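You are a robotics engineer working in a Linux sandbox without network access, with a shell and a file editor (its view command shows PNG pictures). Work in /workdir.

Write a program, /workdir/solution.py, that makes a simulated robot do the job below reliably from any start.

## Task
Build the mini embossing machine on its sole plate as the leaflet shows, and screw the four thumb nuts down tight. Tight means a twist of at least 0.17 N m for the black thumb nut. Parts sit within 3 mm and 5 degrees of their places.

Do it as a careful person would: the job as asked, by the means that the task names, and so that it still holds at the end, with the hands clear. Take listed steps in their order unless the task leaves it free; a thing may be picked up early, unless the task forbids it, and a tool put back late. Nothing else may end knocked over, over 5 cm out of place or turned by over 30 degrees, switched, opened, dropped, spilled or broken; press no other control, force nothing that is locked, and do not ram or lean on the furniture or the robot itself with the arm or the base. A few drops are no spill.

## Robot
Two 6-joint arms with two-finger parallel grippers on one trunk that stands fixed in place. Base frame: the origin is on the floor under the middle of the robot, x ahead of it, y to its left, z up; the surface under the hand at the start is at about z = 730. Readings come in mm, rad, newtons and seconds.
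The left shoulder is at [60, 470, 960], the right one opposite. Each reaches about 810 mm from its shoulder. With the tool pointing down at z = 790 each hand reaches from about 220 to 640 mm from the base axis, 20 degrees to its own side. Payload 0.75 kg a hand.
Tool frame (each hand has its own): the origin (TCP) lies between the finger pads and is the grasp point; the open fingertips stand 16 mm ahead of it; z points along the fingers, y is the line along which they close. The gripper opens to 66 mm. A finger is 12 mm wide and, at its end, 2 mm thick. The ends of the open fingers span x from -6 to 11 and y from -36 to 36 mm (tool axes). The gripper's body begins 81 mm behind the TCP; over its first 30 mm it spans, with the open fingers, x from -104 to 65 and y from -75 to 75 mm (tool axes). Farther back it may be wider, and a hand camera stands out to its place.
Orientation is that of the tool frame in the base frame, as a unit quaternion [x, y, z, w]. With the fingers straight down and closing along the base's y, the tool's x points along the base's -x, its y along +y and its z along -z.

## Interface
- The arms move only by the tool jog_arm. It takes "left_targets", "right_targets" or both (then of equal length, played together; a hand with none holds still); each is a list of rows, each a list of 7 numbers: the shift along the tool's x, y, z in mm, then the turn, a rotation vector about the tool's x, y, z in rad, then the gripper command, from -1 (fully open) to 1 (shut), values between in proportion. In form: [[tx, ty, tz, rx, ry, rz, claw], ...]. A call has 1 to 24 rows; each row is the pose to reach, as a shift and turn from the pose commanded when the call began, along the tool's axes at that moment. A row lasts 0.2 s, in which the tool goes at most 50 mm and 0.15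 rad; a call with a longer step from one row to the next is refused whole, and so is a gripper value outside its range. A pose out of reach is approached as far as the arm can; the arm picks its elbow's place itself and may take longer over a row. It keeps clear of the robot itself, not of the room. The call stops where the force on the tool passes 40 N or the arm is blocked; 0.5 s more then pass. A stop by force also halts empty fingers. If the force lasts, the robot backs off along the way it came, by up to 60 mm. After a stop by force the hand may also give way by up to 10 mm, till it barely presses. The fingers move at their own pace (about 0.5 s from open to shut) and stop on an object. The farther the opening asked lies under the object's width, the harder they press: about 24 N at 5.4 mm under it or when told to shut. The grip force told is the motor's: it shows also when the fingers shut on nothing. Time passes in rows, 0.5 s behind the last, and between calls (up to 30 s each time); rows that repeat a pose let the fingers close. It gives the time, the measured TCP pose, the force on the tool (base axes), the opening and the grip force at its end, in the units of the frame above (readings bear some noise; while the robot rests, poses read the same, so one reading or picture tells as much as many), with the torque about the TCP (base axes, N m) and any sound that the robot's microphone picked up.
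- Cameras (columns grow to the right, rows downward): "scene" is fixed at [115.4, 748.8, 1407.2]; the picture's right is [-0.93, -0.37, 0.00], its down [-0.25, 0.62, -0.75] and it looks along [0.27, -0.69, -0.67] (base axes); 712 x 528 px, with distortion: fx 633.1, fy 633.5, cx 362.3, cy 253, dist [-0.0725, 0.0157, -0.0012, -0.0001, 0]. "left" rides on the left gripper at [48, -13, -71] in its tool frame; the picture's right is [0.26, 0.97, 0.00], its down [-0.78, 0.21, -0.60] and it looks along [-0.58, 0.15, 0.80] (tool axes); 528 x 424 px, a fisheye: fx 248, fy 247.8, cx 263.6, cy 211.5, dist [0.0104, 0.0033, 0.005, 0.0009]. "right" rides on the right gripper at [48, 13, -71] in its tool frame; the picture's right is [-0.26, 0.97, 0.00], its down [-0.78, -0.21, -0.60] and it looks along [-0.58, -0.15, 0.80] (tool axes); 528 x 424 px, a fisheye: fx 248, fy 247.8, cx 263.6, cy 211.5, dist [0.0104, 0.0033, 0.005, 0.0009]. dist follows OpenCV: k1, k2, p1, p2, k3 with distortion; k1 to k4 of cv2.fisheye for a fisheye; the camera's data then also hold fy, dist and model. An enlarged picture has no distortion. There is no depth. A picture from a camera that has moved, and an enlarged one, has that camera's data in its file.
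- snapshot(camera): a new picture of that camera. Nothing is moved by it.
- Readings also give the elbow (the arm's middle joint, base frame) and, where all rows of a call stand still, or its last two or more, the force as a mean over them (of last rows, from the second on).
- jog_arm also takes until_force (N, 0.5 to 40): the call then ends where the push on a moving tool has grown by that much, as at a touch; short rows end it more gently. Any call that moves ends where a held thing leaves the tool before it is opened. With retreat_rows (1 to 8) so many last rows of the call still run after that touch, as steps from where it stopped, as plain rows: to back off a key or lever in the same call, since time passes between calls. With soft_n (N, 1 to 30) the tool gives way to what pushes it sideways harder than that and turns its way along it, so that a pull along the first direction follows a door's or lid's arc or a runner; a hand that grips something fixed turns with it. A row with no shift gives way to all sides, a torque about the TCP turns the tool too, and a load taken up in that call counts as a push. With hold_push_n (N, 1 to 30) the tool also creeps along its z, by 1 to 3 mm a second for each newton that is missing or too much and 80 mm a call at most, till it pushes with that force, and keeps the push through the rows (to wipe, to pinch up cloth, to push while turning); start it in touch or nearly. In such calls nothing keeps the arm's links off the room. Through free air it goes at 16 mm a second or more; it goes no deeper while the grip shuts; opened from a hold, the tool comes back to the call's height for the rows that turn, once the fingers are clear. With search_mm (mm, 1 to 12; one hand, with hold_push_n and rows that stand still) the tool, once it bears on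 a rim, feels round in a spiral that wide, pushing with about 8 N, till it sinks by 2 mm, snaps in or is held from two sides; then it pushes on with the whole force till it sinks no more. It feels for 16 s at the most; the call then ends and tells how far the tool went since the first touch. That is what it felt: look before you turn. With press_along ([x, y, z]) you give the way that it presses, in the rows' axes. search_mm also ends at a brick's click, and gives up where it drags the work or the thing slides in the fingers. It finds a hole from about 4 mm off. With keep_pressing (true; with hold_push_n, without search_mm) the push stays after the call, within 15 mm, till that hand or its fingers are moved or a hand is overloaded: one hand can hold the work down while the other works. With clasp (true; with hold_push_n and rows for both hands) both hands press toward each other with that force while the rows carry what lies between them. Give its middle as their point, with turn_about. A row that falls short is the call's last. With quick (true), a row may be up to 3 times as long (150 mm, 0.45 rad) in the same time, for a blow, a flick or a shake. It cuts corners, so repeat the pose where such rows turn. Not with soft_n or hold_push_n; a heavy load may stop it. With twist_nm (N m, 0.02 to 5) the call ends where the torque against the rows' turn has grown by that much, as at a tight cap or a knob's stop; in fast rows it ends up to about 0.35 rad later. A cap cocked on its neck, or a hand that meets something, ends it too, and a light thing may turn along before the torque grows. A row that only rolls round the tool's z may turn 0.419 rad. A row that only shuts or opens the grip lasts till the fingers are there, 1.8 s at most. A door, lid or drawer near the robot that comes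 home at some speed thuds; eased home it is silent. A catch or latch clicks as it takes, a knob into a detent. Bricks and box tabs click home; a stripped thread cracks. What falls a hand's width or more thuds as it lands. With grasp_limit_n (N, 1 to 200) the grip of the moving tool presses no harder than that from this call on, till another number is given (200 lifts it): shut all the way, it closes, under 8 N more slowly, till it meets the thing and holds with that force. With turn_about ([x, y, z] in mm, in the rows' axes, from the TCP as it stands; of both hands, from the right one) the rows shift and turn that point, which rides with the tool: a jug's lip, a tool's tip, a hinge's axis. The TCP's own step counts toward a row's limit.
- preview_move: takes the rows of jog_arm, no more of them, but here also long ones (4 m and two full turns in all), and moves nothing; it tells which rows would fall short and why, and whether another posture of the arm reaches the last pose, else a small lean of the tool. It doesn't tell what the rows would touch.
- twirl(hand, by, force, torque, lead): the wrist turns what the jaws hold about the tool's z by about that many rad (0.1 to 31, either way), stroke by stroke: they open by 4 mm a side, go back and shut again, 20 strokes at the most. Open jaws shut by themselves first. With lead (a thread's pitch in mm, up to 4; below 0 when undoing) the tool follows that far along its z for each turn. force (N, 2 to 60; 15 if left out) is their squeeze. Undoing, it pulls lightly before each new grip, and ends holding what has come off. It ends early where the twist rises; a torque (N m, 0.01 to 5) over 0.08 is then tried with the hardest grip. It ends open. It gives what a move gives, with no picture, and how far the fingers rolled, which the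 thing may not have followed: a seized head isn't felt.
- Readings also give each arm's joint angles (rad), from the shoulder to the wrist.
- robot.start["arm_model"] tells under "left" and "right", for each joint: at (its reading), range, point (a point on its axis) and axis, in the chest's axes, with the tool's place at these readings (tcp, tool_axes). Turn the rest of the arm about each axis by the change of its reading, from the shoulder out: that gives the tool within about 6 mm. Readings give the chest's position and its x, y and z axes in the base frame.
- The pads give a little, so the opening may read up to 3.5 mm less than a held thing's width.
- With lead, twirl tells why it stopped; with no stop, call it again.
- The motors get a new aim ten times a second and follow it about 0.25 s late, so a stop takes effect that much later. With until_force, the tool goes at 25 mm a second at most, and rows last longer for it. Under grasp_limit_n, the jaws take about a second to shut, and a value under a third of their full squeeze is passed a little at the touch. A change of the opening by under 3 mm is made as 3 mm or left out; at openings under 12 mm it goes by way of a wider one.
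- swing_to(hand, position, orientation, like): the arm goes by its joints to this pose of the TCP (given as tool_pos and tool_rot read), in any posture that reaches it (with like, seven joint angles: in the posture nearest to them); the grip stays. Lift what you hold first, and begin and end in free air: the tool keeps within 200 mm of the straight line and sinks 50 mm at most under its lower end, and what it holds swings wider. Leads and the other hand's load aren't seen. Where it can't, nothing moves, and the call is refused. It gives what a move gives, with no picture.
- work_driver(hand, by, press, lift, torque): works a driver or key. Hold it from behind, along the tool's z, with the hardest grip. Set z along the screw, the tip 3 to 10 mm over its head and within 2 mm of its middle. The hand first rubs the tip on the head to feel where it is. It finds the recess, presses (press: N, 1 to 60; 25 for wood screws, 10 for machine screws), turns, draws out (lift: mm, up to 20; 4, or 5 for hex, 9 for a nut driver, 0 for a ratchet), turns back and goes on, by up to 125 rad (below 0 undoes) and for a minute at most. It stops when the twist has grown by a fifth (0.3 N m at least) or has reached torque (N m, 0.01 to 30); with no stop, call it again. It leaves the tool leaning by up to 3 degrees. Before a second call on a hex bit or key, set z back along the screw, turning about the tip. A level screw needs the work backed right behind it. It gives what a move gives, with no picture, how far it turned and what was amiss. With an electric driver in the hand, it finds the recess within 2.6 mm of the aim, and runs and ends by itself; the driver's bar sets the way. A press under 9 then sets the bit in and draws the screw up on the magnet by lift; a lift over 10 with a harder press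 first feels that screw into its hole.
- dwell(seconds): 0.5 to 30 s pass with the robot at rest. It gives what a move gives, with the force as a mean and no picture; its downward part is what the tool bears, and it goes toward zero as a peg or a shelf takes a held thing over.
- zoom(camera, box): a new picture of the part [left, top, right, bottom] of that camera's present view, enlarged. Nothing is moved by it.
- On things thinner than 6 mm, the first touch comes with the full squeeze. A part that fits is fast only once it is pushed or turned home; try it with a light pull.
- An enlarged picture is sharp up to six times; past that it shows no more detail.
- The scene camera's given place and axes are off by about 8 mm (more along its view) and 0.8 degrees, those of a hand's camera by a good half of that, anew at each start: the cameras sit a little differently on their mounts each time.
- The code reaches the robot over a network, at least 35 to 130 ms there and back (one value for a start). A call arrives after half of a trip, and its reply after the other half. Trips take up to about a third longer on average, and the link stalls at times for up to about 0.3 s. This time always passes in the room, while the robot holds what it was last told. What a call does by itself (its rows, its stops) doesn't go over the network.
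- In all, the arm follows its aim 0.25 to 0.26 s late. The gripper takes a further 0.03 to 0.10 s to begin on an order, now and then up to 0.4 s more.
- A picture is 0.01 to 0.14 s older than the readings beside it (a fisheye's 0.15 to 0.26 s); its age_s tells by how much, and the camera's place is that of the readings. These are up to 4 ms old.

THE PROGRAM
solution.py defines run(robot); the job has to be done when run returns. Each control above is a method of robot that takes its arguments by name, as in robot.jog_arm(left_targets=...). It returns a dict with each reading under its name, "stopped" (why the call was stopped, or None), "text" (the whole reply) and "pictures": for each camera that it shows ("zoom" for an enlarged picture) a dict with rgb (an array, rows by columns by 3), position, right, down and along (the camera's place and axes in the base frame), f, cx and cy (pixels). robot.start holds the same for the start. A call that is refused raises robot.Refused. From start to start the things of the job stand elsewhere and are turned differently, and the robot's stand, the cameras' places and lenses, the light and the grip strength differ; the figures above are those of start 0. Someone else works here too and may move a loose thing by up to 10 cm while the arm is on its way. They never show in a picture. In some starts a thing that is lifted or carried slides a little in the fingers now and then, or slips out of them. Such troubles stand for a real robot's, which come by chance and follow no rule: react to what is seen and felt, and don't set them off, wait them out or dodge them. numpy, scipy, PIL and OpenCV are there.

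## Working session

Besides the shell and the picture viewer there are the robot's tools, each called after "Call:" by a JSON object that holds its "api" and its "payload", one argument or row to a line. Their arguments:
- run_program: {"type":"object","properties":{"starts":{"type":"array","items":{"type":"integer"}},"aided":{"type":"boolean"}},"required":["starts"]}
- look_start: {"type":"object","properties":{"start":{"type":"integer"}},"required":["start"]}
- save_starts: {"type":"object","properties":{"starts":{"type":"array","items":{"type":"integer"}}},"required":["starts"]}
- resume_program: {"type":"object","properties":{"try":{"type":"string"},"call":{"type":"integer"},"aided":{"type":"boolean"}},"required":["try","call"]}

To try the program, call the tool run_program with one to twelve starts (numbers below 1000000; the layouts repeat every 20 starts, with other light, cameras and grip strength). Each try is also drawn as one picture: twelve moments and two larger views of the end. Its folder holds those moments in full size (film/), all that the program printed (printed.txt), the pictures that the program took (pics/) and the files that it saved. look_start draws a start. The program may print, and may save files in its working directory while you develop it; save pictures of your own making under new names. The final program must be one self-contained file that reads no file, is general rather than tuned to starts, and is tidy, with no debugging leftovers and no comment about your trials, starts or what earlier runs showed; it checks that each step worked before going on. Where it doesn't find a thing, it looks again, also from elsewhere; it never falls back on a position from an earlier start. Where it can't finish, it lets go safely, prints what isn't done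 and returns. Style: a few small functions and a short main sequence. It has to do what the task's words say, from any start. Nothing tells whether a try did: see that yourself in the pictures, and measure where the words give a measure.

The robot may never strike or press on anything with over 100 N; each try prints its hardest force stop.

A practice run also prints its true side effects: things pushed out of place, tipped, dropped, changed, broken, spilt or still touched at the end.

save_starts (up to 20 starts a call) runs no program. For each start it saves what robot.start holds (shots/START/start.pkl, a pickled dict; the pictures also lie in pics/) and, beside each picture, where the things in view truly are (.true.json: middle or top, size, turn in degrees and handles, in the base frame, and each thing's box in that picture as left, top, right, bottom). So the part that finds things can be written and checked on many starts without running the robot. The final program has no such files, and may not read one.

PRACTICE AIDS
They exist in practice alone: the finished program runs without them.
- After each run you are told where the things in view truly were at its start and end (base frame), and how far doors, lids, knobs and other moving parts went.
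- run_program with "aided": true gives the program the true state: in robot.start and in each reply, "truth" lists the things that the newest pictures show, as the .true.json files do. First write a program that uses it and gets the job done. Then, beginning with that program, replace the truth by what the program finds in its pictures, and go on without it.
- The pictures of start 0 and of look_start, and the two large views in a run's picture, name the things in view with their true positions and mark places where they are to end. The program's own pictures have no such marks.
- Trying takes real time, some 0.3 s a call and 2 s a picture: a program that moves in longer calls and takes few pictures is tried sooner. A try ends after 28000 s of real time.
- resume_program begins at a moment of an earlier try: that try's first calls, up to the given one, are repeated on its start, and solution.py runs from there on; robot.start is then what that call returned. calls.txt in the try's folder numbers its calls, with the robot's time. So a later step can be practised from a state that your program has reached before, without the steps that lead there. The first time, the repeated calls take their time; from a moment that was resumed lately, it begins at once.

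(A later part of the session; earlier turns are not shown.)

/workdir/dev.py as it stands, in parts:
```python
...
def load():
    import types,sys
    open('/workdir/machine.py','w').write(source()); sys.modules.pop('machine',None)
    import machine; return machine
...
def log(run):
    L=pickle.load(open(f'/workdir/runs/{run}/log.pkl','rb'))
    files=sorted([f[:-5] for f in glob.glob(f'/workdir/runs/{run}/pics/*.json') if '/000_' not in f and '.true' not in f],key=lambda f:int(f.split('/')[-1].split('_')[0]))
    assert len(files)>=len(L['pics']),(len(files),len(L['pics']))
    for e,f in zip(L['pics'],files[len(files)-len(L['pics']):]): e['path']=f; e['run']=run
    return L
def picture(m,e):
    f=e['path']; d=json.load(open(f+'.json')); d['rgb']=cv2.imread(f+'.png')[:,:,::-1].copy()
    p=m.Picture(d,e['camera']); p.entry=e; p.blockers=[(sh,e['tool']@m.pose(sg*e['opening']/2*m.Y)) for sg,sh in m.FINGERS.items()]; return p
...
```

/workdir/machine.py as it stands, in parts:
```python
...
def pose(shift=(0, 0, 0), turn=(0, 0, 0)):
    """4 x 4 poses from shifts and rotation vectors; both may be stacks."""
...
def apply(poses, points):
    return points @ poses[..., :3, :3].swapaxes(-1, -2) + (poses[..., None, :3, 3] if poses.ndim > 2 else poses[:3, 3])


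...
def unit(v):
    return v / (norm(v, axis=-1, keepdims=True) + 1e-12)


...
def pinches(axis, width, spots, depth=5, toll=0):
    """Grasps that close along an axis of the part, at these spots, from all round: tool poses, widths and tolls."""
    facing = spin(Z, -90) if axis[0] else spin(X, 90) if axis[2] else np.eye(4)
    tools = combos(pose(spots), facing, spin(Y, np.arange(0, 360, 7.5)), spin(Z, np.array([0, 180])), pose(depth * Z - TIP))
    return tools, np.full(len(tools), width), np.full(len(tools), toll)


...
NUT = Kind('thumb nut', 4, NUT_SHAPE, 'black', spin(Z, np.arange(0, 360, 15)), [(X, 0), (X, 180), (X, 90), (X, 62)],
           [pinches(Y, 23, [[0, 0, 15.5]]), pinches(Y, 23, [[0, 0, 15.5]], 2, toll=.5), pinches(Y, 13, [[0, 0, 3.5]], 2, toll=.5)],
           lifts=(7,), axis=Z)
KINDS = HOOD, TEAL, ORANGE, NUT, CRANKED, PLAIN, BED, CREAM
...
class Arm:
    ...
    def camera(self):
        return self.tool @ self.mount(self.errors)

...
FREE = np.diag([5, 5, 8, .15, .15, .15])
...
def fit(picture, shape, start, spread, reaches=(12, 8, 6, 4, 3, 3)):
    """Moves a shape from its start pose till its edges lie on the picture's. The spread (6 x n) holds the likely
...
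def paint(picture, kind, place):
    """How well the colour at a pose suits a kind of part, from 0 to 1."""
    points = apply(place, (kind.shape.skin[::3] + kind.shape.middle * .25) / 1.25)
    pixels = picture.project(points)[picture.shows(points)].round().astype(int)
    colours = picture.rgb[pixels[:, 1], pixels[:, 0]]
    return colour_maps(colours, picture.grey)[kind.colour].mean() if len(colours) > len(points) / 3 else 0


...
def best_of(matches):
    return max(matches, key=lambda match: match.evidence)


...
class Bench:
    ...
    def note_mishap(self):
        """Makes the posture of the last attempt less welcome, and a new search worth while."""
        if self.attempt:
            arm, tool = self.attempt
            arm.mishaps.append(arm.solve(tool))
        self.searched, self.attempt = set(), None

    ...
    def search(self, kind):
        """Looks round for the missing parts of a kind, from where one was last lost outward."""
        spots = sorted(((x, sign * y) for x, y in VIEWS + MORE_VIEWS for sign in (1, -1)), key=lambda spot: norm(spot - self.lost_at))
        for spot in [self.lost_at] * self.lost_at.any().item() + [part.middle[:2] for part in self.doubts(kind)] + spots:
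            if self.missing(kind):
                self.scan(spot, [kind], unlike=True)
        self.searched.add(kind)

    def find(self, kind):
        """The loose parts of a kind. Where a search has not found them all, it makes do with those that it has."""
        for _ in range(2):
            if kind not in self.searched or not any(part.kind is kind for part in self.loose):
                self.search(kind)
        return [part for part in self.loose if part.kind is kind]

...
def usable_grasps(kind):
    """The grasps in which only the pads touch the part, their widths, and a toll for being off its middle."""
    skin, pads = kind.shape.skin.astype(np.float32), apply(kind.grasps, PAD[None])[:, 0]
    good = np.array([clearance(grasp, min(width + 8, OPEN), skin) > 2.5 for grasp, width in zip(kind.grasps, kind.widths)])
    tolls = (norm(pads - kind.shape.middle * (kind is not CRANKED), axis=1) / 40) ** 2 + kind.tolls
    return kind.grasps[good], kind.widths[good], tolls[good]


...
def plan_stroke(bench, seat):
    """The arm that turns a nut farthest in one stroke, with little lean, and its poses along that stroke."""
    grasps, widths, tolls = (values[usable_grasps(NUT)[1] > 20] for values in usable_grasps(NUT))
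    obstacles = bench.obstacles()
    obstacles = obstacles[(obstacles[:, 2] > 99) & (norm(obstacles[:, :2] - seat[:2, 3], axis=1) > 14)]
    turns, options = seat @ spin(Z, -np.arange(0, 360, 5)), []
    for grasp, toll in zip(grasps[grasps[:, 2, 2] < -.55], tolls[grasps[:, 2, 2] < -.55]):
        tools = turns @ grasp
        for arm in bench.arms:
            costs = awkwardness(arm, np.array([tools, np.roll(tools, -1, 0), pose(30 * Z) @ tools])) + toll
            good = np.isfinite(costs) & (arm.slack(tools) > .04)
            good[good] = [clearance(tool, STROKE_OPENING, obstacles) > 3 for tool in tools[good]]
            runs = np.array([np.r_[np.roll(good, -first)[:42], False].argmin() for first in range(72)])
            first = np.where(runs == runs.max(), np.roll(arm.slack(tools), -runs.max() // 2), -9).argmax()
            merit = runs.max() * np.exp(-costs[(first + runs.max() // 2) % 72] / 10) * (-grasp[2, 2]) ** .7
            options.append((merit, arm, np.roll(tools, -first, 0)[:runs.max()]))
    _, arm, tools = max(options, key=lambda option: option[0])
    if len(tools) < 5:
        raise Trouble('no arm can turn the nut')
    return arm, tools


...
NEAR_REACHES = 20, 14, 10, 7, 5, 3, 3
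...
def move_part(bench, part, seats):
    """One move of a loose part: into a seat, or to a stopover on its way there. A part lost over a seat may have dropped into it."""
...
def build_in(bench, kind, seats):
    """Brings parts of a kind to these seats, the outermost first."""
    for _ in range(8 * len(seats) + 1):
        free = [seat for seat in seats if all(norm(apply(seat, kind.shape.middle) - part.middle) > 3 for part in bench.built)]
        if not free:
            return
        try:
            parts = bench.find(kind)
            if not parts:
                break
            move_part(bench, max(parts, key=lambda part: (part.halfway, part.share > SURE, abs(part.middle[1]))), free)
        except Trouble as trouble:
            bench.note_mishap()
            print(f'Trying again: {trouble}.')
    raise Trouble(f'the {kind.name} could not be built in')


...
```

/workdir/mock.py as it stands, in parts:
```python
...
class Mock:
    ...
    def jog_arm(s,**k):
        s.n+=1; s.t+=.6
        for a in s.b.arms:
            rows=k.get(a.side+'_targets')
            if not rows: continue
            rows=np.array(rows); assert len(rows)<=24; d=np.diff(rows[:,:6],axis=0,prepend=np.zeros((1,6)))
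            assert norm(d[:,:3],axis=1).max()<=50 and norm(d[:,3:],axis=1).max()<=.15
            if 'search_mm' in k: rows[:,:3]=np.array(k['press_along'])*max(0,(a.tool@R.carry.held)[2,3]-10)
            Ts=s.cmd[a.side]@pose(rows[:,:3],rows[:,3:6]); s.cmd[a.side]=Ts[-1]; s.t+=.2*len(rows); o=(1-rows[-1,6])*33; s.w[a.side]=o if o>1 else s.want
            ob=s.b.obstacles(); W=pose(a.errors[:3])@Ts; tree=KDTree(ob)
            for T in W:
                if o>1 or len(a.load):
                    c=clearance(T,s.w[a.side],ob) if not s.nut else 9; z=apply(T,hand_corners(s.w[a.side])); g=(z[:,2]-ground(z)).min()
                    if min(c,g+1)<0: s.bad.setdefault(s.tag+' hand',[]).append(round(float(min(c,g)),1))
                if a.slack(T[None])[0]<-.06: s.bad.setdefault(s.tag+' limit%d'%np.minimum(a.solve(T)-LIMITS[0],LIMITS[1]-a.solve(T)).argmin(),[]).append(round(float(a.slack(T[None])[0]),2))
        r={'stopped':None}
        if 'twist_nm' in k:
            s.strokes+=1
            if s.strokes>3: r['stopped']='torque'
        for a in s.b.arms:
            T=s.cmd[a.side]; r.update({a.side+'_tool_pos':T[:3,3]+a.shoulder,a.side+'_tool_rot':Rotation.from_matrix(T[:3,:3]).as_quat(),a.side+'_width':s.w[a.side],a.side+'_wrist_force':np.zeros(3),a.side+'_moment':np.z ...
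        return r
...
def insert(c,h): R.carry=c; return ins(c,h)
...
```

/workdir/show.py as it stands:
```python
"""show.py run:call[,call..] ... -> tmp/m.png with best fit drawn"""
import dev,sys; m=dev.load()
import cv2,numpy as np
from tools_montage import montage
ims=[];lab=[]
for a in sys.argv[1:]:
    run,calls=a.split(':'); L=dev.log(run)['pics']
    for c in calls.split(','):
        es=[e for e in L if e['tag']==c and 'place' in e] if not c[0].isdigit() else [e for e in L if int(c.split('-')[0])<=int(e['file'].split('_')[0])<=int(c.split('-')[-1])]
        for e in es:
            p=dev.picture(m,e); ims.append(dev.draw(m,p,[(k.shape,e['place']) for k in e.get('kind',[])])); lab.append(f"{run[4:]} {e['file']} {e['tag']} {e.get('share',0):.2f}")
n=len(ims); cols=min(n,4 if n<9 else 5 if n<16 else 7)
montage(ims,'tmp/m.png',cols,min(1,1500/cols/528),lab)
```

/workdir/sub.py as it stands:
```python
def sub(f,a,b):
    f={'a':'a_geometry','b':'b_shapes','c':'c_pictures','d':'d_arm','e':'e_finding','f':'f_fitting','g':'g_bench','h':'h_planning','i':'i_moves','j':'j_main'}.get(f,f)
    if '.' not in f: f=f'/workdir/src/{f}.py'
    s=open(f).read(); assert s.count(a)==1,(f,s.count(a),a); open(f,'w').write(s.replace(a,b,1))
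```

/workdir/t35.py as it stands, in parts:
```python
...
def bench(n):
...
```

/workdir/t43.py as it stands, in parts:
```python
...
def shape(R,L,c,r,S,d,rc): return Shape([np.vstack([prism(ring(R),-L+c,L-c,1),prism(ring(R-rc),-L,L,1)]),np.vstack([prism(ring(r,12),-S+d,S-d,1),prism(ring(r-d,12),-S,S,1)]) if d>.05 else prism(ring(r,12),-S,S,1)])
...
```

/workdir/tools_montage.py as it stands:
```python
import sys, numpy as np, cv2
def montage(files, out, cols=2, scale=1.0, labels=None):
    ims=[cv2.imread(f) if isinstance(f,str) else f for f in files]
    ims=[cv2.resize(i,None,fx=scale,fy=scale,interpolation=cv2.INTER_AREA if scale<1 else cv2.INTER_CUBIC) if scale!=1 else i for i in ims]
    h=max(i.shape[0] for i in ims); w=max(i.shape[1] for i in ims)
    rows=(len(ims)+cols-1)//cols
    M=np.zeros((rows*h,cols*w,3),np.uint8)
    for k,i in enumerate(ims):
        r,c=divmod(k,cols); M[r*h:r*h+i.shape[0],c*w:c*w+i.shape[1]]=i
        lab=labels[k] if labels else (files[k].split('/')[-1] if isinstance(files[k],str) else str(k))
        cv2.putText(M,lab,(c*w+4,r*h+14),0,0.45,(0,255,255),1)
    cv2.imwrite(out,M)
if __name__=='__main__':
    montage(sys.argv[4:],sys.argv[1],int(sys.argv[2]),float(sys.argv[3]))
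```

```bash
cd /workdir; export OPENBLAS_NUM_THREADS=1; python3 show.py 029_start101:825-835 2>&1 | tail -3; grep -v '   jog' runs/029_start101/log.txt | awk -F'[][ ]' '($2>=821 && $2<=850)' | cut -c1-200
```

```text
[821 t=1099] [checkpoint : call 821, t=1099]
[821 t=1099] PICK thumb nut [  27. -385.   -6.] share 0.74 tilt 90 ('right', 'lean', 45, 'w', 23.0, 'open', 33.0, 'cost', 4.3, 'seat', 'skew', 0)
[827 t=1111]  confirm [-0.2  0.1  2.1 -0.  -0.2  0. ] share 0.69
[835 t=1121]  held [-0.4  0.4 -0.1  0.   0.4 -0. ] share 0.75
[835 t=1121] PUT (array([ 28.,  46., 109.]), 'lean', 45, 'seat')
[841 t=1130]  held [ 0.  -0.  -0.   0.  -0.2 -0. ] share 0.78
```

View /workdir/tmp/m.png

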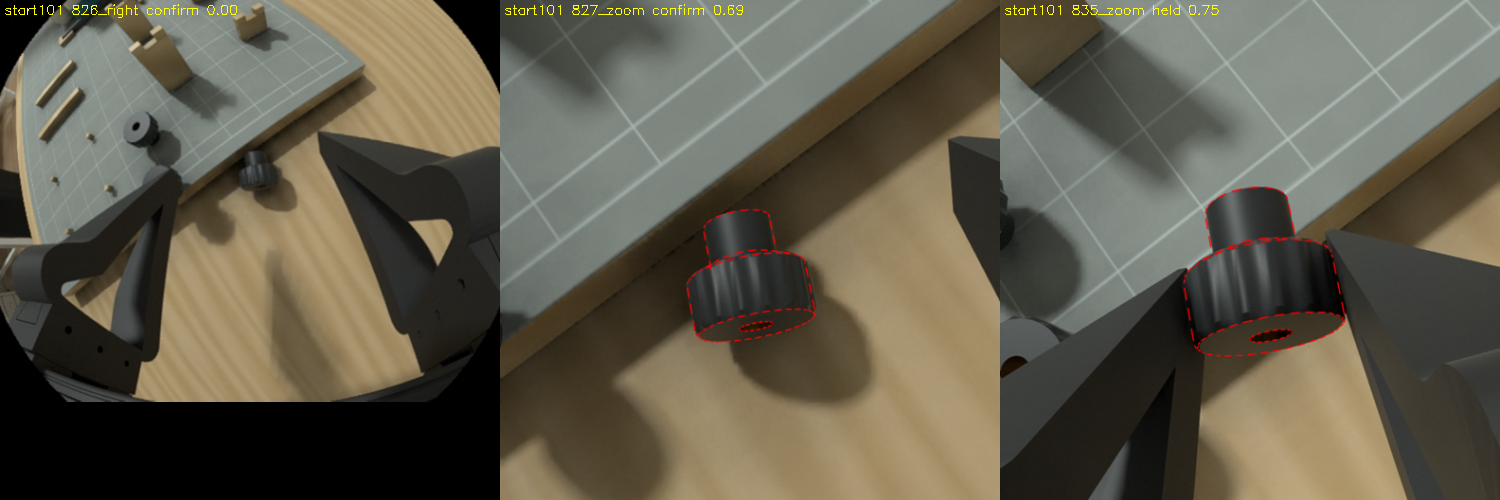

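```bash
cd /workdir; export OPENBLAS_NUM_THREADS=1; cat > tmp/e4.py <<'E'
import sys; sys.path.insert(0,'/workdir')
from sub import sub
sub('b',"""           [pinches(Y, 23, [[0, 0, 15.5]]), pinches(Y, 23, [[0, 0, 15.5]], 2, toll=.5), pinches(Y, 13, [[0, 0, 3.5]], 2, toll=.5)],""",
"""           [pinches(Y, 23, [[0, 0, 15.5]]), pinches(Y, 23, [[0, 0, 15.5]], 2, toll=.5),
            pinches(Y, 13, [[0, 0, 3.5]], 2, toll=.5), pinches(Z, 21, [[0, 0, 10.5]], toll=4)],""")
sub('h',"usable_grasps(NUT)[1] > 20]","usable_grasps(NUT)[1] == 23]")
sub('i','''    """Brings parts of a kind to these seats, the outermost first."""
    for _ in range(8 * len(seats) + 1):''','''    """Brings parts of a kind to these seats: first one that is on its way, last one that gave trouble, else the outermost."""
    def rank(part):
        return part.halfway, -sum(map(part.overlaps, snags)), part.share > SURE, abs(part.middle[1])
    snags = []
    for _ in range(8 * len(seats) + 1):''')
sub('i','''        try:
            parts = bench.find(kind)
            if not parts:
                break
            move_part(bench, max(parts, key=lambda part: (part.halfway, part.share > SURE, abs(part.middle[1]))), free)
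        except Trouble as trouble:
            bench.note_mishap()''','''        chosen = []
        try:
            chosen = sorted(bench.find(kind), key=rank)[-1:]
            if not chosen:
                break
            move_part(bench, chosen[0], free)
        except Trouble as trouble:
            snags += chosen
            bench.note_mishap()''')
E
python3 tmp/e4.py; sed -i 's/if a.slack(T\[None\])\[0\]<-.06: s.bad/if a.slack(T[None])[0]<-.06 and not (os.environ.get("V") and print(a.side,T[:3,3].round(),a.solve(T).round(2),[f.name for f in traceback.extract_stack()][-8:-3])): s.bad/' mock.py; V=1 timeout 400 python3 mock.py 12 1 2>&1 | tail -20
```

```text
right [ 26. -43. 166.] [ 0.77  0.38  0.24 -0.13  1.73  1.8 ] ['build_in', 'move_part', 'withdraw', 'insist', 'follow']
right [ 25. -41. 178.] [ 0.77  0.33  0.12 -0.13  1.81  1.79] ['build_in', 'move_part', 'withdraw', 'insist', 'follow']
right [ 22. -44. 189.] [ 0.77  0.38  0.17 -0.13  1.81  1.79] ['build_in', 'move_part', 'withdraw', 'insist', 'follow']
right [ 18. -48. 198.] [ 0.77  0.44  0.26 -0.13  1.78  1.79] ['build_in', 'move_part', 'withdraw', 'insist', 'follow']
right [ 13. -52. 209.] [ 0.77  0.49  0.32 -0.13  1.77  1.8 ] ['build_in', 'move_part', 'withdraw', 'insist', 'follow']
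12 built 15 moves 17 calls 423 sim 799 cpu 24 {'feed b hand': (2, -1.2), 'thumb  limit2': (5, -0.26)}
left [ 20.  53. 204.] [-0.68  0.88  1.47 -2.69  0.22 -0.39] ['set_down', 'bring_over', 'travel', 'insist', 'follow']
left [ 20.  54. 203.] [-0.68  0.88  1.47 -2.7   0.22 -0.4 ] ['set_down', 'bring_over', 'travel', 'insist', 'follow']
left [ 20.  54. 203.] [-0.68  0.88  1.47 -2.7   0.22 -0.4 ] ['set_down', 'bring_over', 'travel', 'insist', 'follow']
1 built 15 moves 18 calls 442 sim 848 cpu 50 {'feed b hand': (6, -1.5), 'thumb  limit4': (3, -0.08)}
```

```bash
cd /workdir; export OPENBLAS_NUM_THREADS=1; cat > t76.py <<'E'
import glob,re,collections,numpy as np
D=collections.defaultdict(list)
for f in sorted(glob.glob('runs/02[789]_*/log.txt')):
    if 'start87' in f: continue
    L=[l for l in open(f).read().split('\n') if ' jog ' not in l]; k=None
    for i,l in enumerate(L):
        if 'PICK' in l: k=re.search(r'PICK ([a-z ]+)\[',l).group(1)
        if ' inspect' in l:
            bad='does not sit' in L[i+1]
            D[k,'bad' if bad else 'ok'].append((float(l.split('share')[1]),f.split('/')[1]+':'+l[1:].split()[0]))
for k,v in sorted(D.items()): print(k,len(v),sorted(v)[:6])
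E
python3 t76.py; python3 show.py 029_start101:1118-1125,700-705 029_start107:578-582 2>&1 | tail -3
```

```text
('cream bearing block ', 'ok') 50 [(0.66, '028_start80:379'), (0.67, '028_start94:497'), (0.68, '029_start113:422'), (0.71, '027_start63:347'), (0.71, '027_start69:319'), (0.71, '028_start96:438')]
('feed bed ', 'bad') 1 [(0.78, '028_start80:238')]
('feed bed ', 'ok') 52 [(0.69, '029_start103:248'), (0.71, '028_start80:266'), (0.73, '029_start108:365'), (0.74, '027_start79:272'), (0.78, '027_start68:392'), (0.78, '029_start103:303')]
('hood ', 'ok') 24 [(0.9, '028_start96:612'), (0.91, '029_start112:541'), (0.91, '029_start113:573'), (0.92, '027_start69:484'), (0.92, '028_start84:555'), (0.92, '028_start91:538')]
('orange bearing block ', 'ok') 48 [(0.76, '029_start109:440'), (0.81, '028_start85:472'), (0.81, '029_start113:487'), (0.82, '027_start73:440'), (0.82, '028_start94:588'), (0.82, '029_start112:511')]
('plain roller ', 'ok') 26 [(0.84, '029_start112:216'), (0.86, '027_start73:213'), (0.87, '029_start103:218'), (0.88, '027_start63:214'), (0.88, '027_start68:271'), (0.88, '029_start101:368')]
('roller with crank ', 'ok') 24 [(0.73, '029_start112:420'), (0.74, '028_start84:462'), (0.74, '029_start115:415'), (0.75, '027_start73:404'), (0.75, '029_start108:466'), (0.76, '027_start69:373')]
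('teal bearing block ', 'ok') 54 [(0.71, '028_start85:185'), (0.75, '028_start98:148'), (0.76, '029_start112:142'), (0.77, '028_start82:190'), (0.78, '028_start94:312'), (0.78, '029_start117:162')]
('thumb nut ', 'bad') 7 [(0.18, '027_start68:972'), (0.18, '029_start113:956'), (0.21, '027_start68:912'), (0.25, '027_start63:859'), (0.28, '029_start101:705'), (0.31, '029_start107:582')]
('thumb nut ', 'ok') 200 [(0.3, '027_start63:781'), (0.31, '029_start115:801'), (0.48, '029_start101:1125'), (0.54, '027_start63:1085'), (0.54, '028_start96:982'), (0.55, '027_start68:1187')]
```

View /workdir/tmp/m.png

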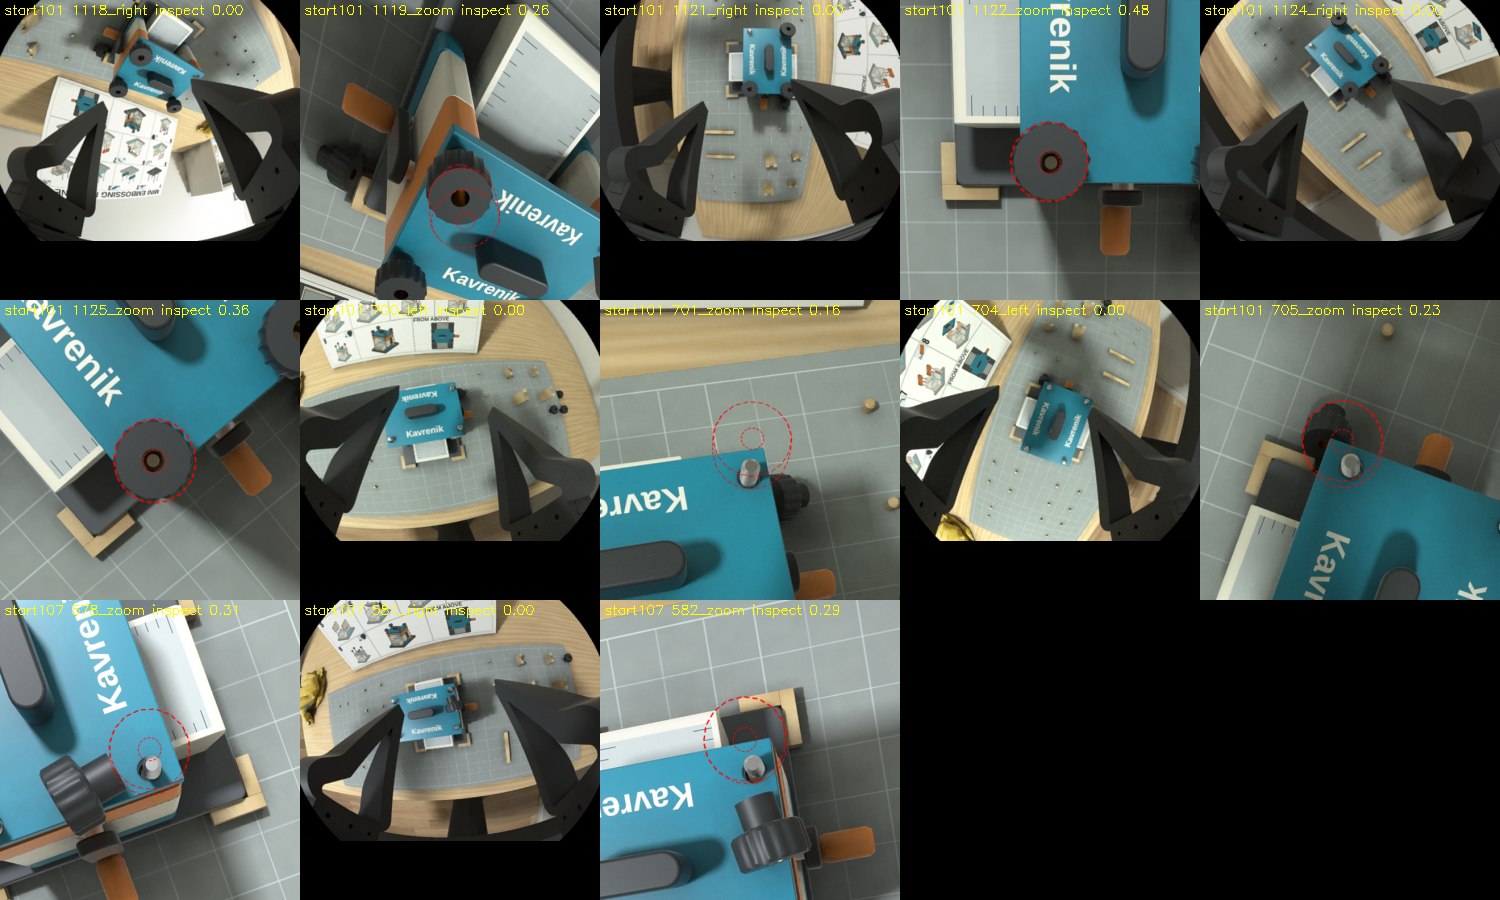

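```bash
cd /workdir; export OPENBLAS_NUM_THREADS=1; cat > t77.py <<'E'
import dev; m=dev.load()
import numpy as np,glob,re
from numpy.linalg import norm
ok=[];bad=[]
for d in sorted(glob.glob('runs/02[789]_*')):
    run=d.split('/')[1]
    if 'start87' in run: continue
    L=[l for l in open(d+'/log.txt').read().split('\n') if ' jog ' not in l]
    ends=[(int(l[1:].split()[0]),'does not sit' in L[i+1]) for i,l in enumerate(L) if ' inspect' in l]
    try: P=dev.log(run)['pics']
    except Exception as e: continue
    for e in P:
        if e['tag']=='inspect' and e.get('kind') and e['kind'][0].name=='thumb nut':
            n=int(e['file'].split('_')[0]); b=[x for c,x in ends if c>=n]
            if not b: continue
            p=dev.picture(m,e); T=e['place']; sight=m.unit(T[:3,3]-p.camera[:3,3])
            seat=m.pose([*(np.sign(T[:2,3])*[28,46]),104])
            (bad if b[0] else ok).append((e['share'],m.paint(p,m.NUT,T),m.paint(p,m.NUT,seat),np.degrees(np.arccos(-sight[2])),run,n))
for name,v in(('ok',ok),('bad',bad)):
    a=np.array([x[:4] for x in v]); print(name,len(a))
    for k,c in enumerate(('share','paint','paint seat')): print('  ',c,np.percentile(a[:,k],[0,2,5,25,50,75,95,100]).round(2))
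a=np.array([x[:4] for x in ok])
for lo,hi in((0,10),(10,20),(20,30),(30,45),(45,90)):
    s=a[(a[:,3]>=lo)&(a[:,3]<hi)]; print(lo,hi,len(s),len(s) and np.percentile(s[:,0],[0,10,50]).round(2))
print([tuple(np.round(x[:4],2).tolist())+x[4:] for x in sorted(ok)[:14]])
print([tuple(np.round(x[:4],2).tolist())+x[4:] for x in sorted(bad,key=lambda x:-x[1])[:6]])
E
timeout 550 python3 t77.py
```

```text
ok 293
   share [0.   0.17 0.21 0.31 0.72 0.79 0.85 0.92]
   paint [0.39 0.5  0.71 0.81 0.87 0.9  0.94 1.  ]
   paint seat [0.53 0.68 0.73 0.83 0.88 0.93 0.98 1.  ]
bad 21
   share [0.13 0.13 0.14 0.18 0.2  0.25 0.31 0.85]
   paint [0.03 0.03 0.03 0.1  0.22 0.76 0.9  0.92]
   paint seat [0.   0.   0.   0.14 0.2  0.78 0.9  0.93]
0 10 80 [0.   0.62 0.74]
10 20 42 [0.14 0.27 0.75]
20 30 40 [0.19 0.24 0.67]
30 45 113 [0.13 0.21 0.34]
45 90 18 [0.3  0.32 0.8 ]
[(0.0, 0.92, 0.88, 0.56, '029_start115', 798), (0.13, 0.81, 0.83, 36.49, '027_start63', 1404), (0.14, 0.48, 0.59, 11.97, '027_start63', 781), (0.15, 0.92, 0.8, 32.22, '029_start103', 999), (0.15, 0.83, 0.86, 32.4, '028_start84', 1003), (0.17, 0.81, 0.86, 30.62, '028_start98', 780), (0.17, 0.81, 0.88, 32.27, '027_start79', 984), (0.18, 0.64, 0.62, 10.68, '027_start63', 778), (0.18, 0.81, 0.83, 34.87, '029_start113', 917), (0.19, 0.88, 0.83, 21.55, '029_start117', 1039), (0.19, 0.93, 0.8, 40.72, '028_start98', 917), (0.19, 0.76, 0.83, 34.26, '028_start94', 946), (0.2, 0.87, 0.86, 42.26, '027_start73', 875), (0.2, 0.74, 0.83, 22.93, '028_start80', 696)]
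[(0.18, 0.92, 0.93, 1.41, '027_start63', 625), (0.25, 0.9, 0.9, 11.17, '027_start63', 852), (0.85, 0.86, 0.86, 22.74, '027_start63', 622), (0.19, 0.85, 0.81, 1.65, '027_start63', 629), (0.18, 0.82, 0.81, 0.37, '027_start63', 859), (0.2, 0.76, 0.78, 0.57, '027_start63', 855)]
```

```bash
cd /workdir; export OPENBLAS_NUM_THREADS=1; grep -v '   jog' runs/027_start63/log.txt | awk -F'[][ ]' '($2>=610 && $2<=632)||($2>=840 && $2<=862)' | cut -c1-200; python3 show.py 027_start63:622,625,629,852,855,859 2>&1 | tail -3; cat > t78.py <<'E'
import dev; m=dev.load()
import numpy as np,glob,re
from machine import *
first=[];after=[]
for d in sorted(glob.glob('runs/029_*')):
    run=d.split('/')[1]
    L=[l for l in open(d+'/log.txt').read().split('\n') if ' jog ' not in l]
    P={int(e['file'].split('_')[0]):e for e in dev.log(run)['pics']}
    for i,l in enumerate(L):
        if ' inspect' in l and ('screwed' in L[i-1] or 'THREAD' in L[i-2]):
            n0=int(L[i-1][1:].split()[0]); e=P[min(n for n in P if n>n0 and 'zoom' in P[n]['file'])]
            if 'place' not in e: continue
            if 'screwed' not in L[i-1]: first.append(round(e['share'],2)); continue
            p=dev.picture(m,e); seat=pose([*(np.sign(e['place'][:2,3])*[28,46]),102])
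            match=best_of(fit(p,NUT.shape,pose(h*Z)@seat,FREE/2,NEAR_REACHES[1:]) for h in (0,4,8,16))
            mid=apply(seat,NUT.shape.middle); sight=mid-p.camera[:3,3]; sh=np.clip((mid-apply(match.place,NUT.shape.middle))@sight/(sight@sight),-.01,.01)
            after.append((round(match.share,2),round(float((pose(sh*sight)@match.place)[2,3]-102),1)))
print(np.sort(first)); print([(float(a),b) for a,b in after])
E
timeout 500 python3 t78.py
```

```text
[611 t=839]  held [-0.  -0.   0.1 -0.   0.2 -0. ] share 0.81
[617 t=846]  THREAD True [ 24.4 -38.7 119.9]
[617 t=846]  insert True [ -0.5  -8.1  10.9   6.6   0.1 -34.5]
[629 t=862]  inspect [ 5.5 -1.7  9.3  3.6 -3.8  0.6] share 0.85
[629 t=862] SAY Trying again: the thumb nut does not sit in its place.
[629 t=862] [checkpoint : call 629, t=862]
[629 t=862] PICK thumb nut [ -86. -399.   -6.] share 0.71 tilt 0 ('right', 'lean', 30, 'w', 23.0, 'open', 41.0, 'cost', 2.0, 'seat', 'skew', 0)
[847 t=1276]  THREAD True [ 29.1 -52.4 112.6]
[847 t=1276]  insert True [ -0.6  -6.5   3.6  -1.1  -0.3 -64.8]
[859 t=1294]  inspect [ 0.2  0.4 -0.9 -1.4 -2.3 -1.9] share 0.25
[859 t=1294] SAY Trying again: the thumb nut does not sit in its place.
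[859 t=1294] scan [ 29. -52.] thumb nut
[0.18 0.28 0.29 0.65 0.67 0.68 0.73 0.74 0.74 0.74 0.75 0.75 0.76 0.77 0.77 0.77 0.77 0.78 0.78 0.78 0.79 0.79 0.8  0.8  0.8  0.8  0.81 0.81 0.81 0.83 0.84 0.85 0.85 0.85 0.85 0.86 0.87 0.87]
[(0.78, -0.5), (0.87, -0.6), (0.89, -0.1), (0.79, -0.3), (0.86, -0.0), (0.89, 0.2), (0.84, 0.0), (0.89, -0.1), (0.85, -0.3), (0.8, -0.3), (0.87, -0.4), (0.78, -0.3), (0.83, 0.2), (0.85, 0.1), (0.8, 0.1), (0.85, 0.0), (0.78, -0.5), (0.88, -0.2), (0.89, -0.5), (0.88, -0.0), (0.73, -0.4), (0.87, -0.0), (0.83, 0.0), (0.71, -0.1), (0.78, -0.4), (0.76, -0.3), (0.84, 0.2), (0.86, -0.3), (0.84, -0.2), (0.75, -0.6), (0.88, 0.0), (0.87, 0.1), (0.75, -0.2), (0.74, -0.5), (0.9, -0.1), (0.88, -0.1), (0.87, 0.3), (0.84, 0.1), (0.81, -0.1)]
```

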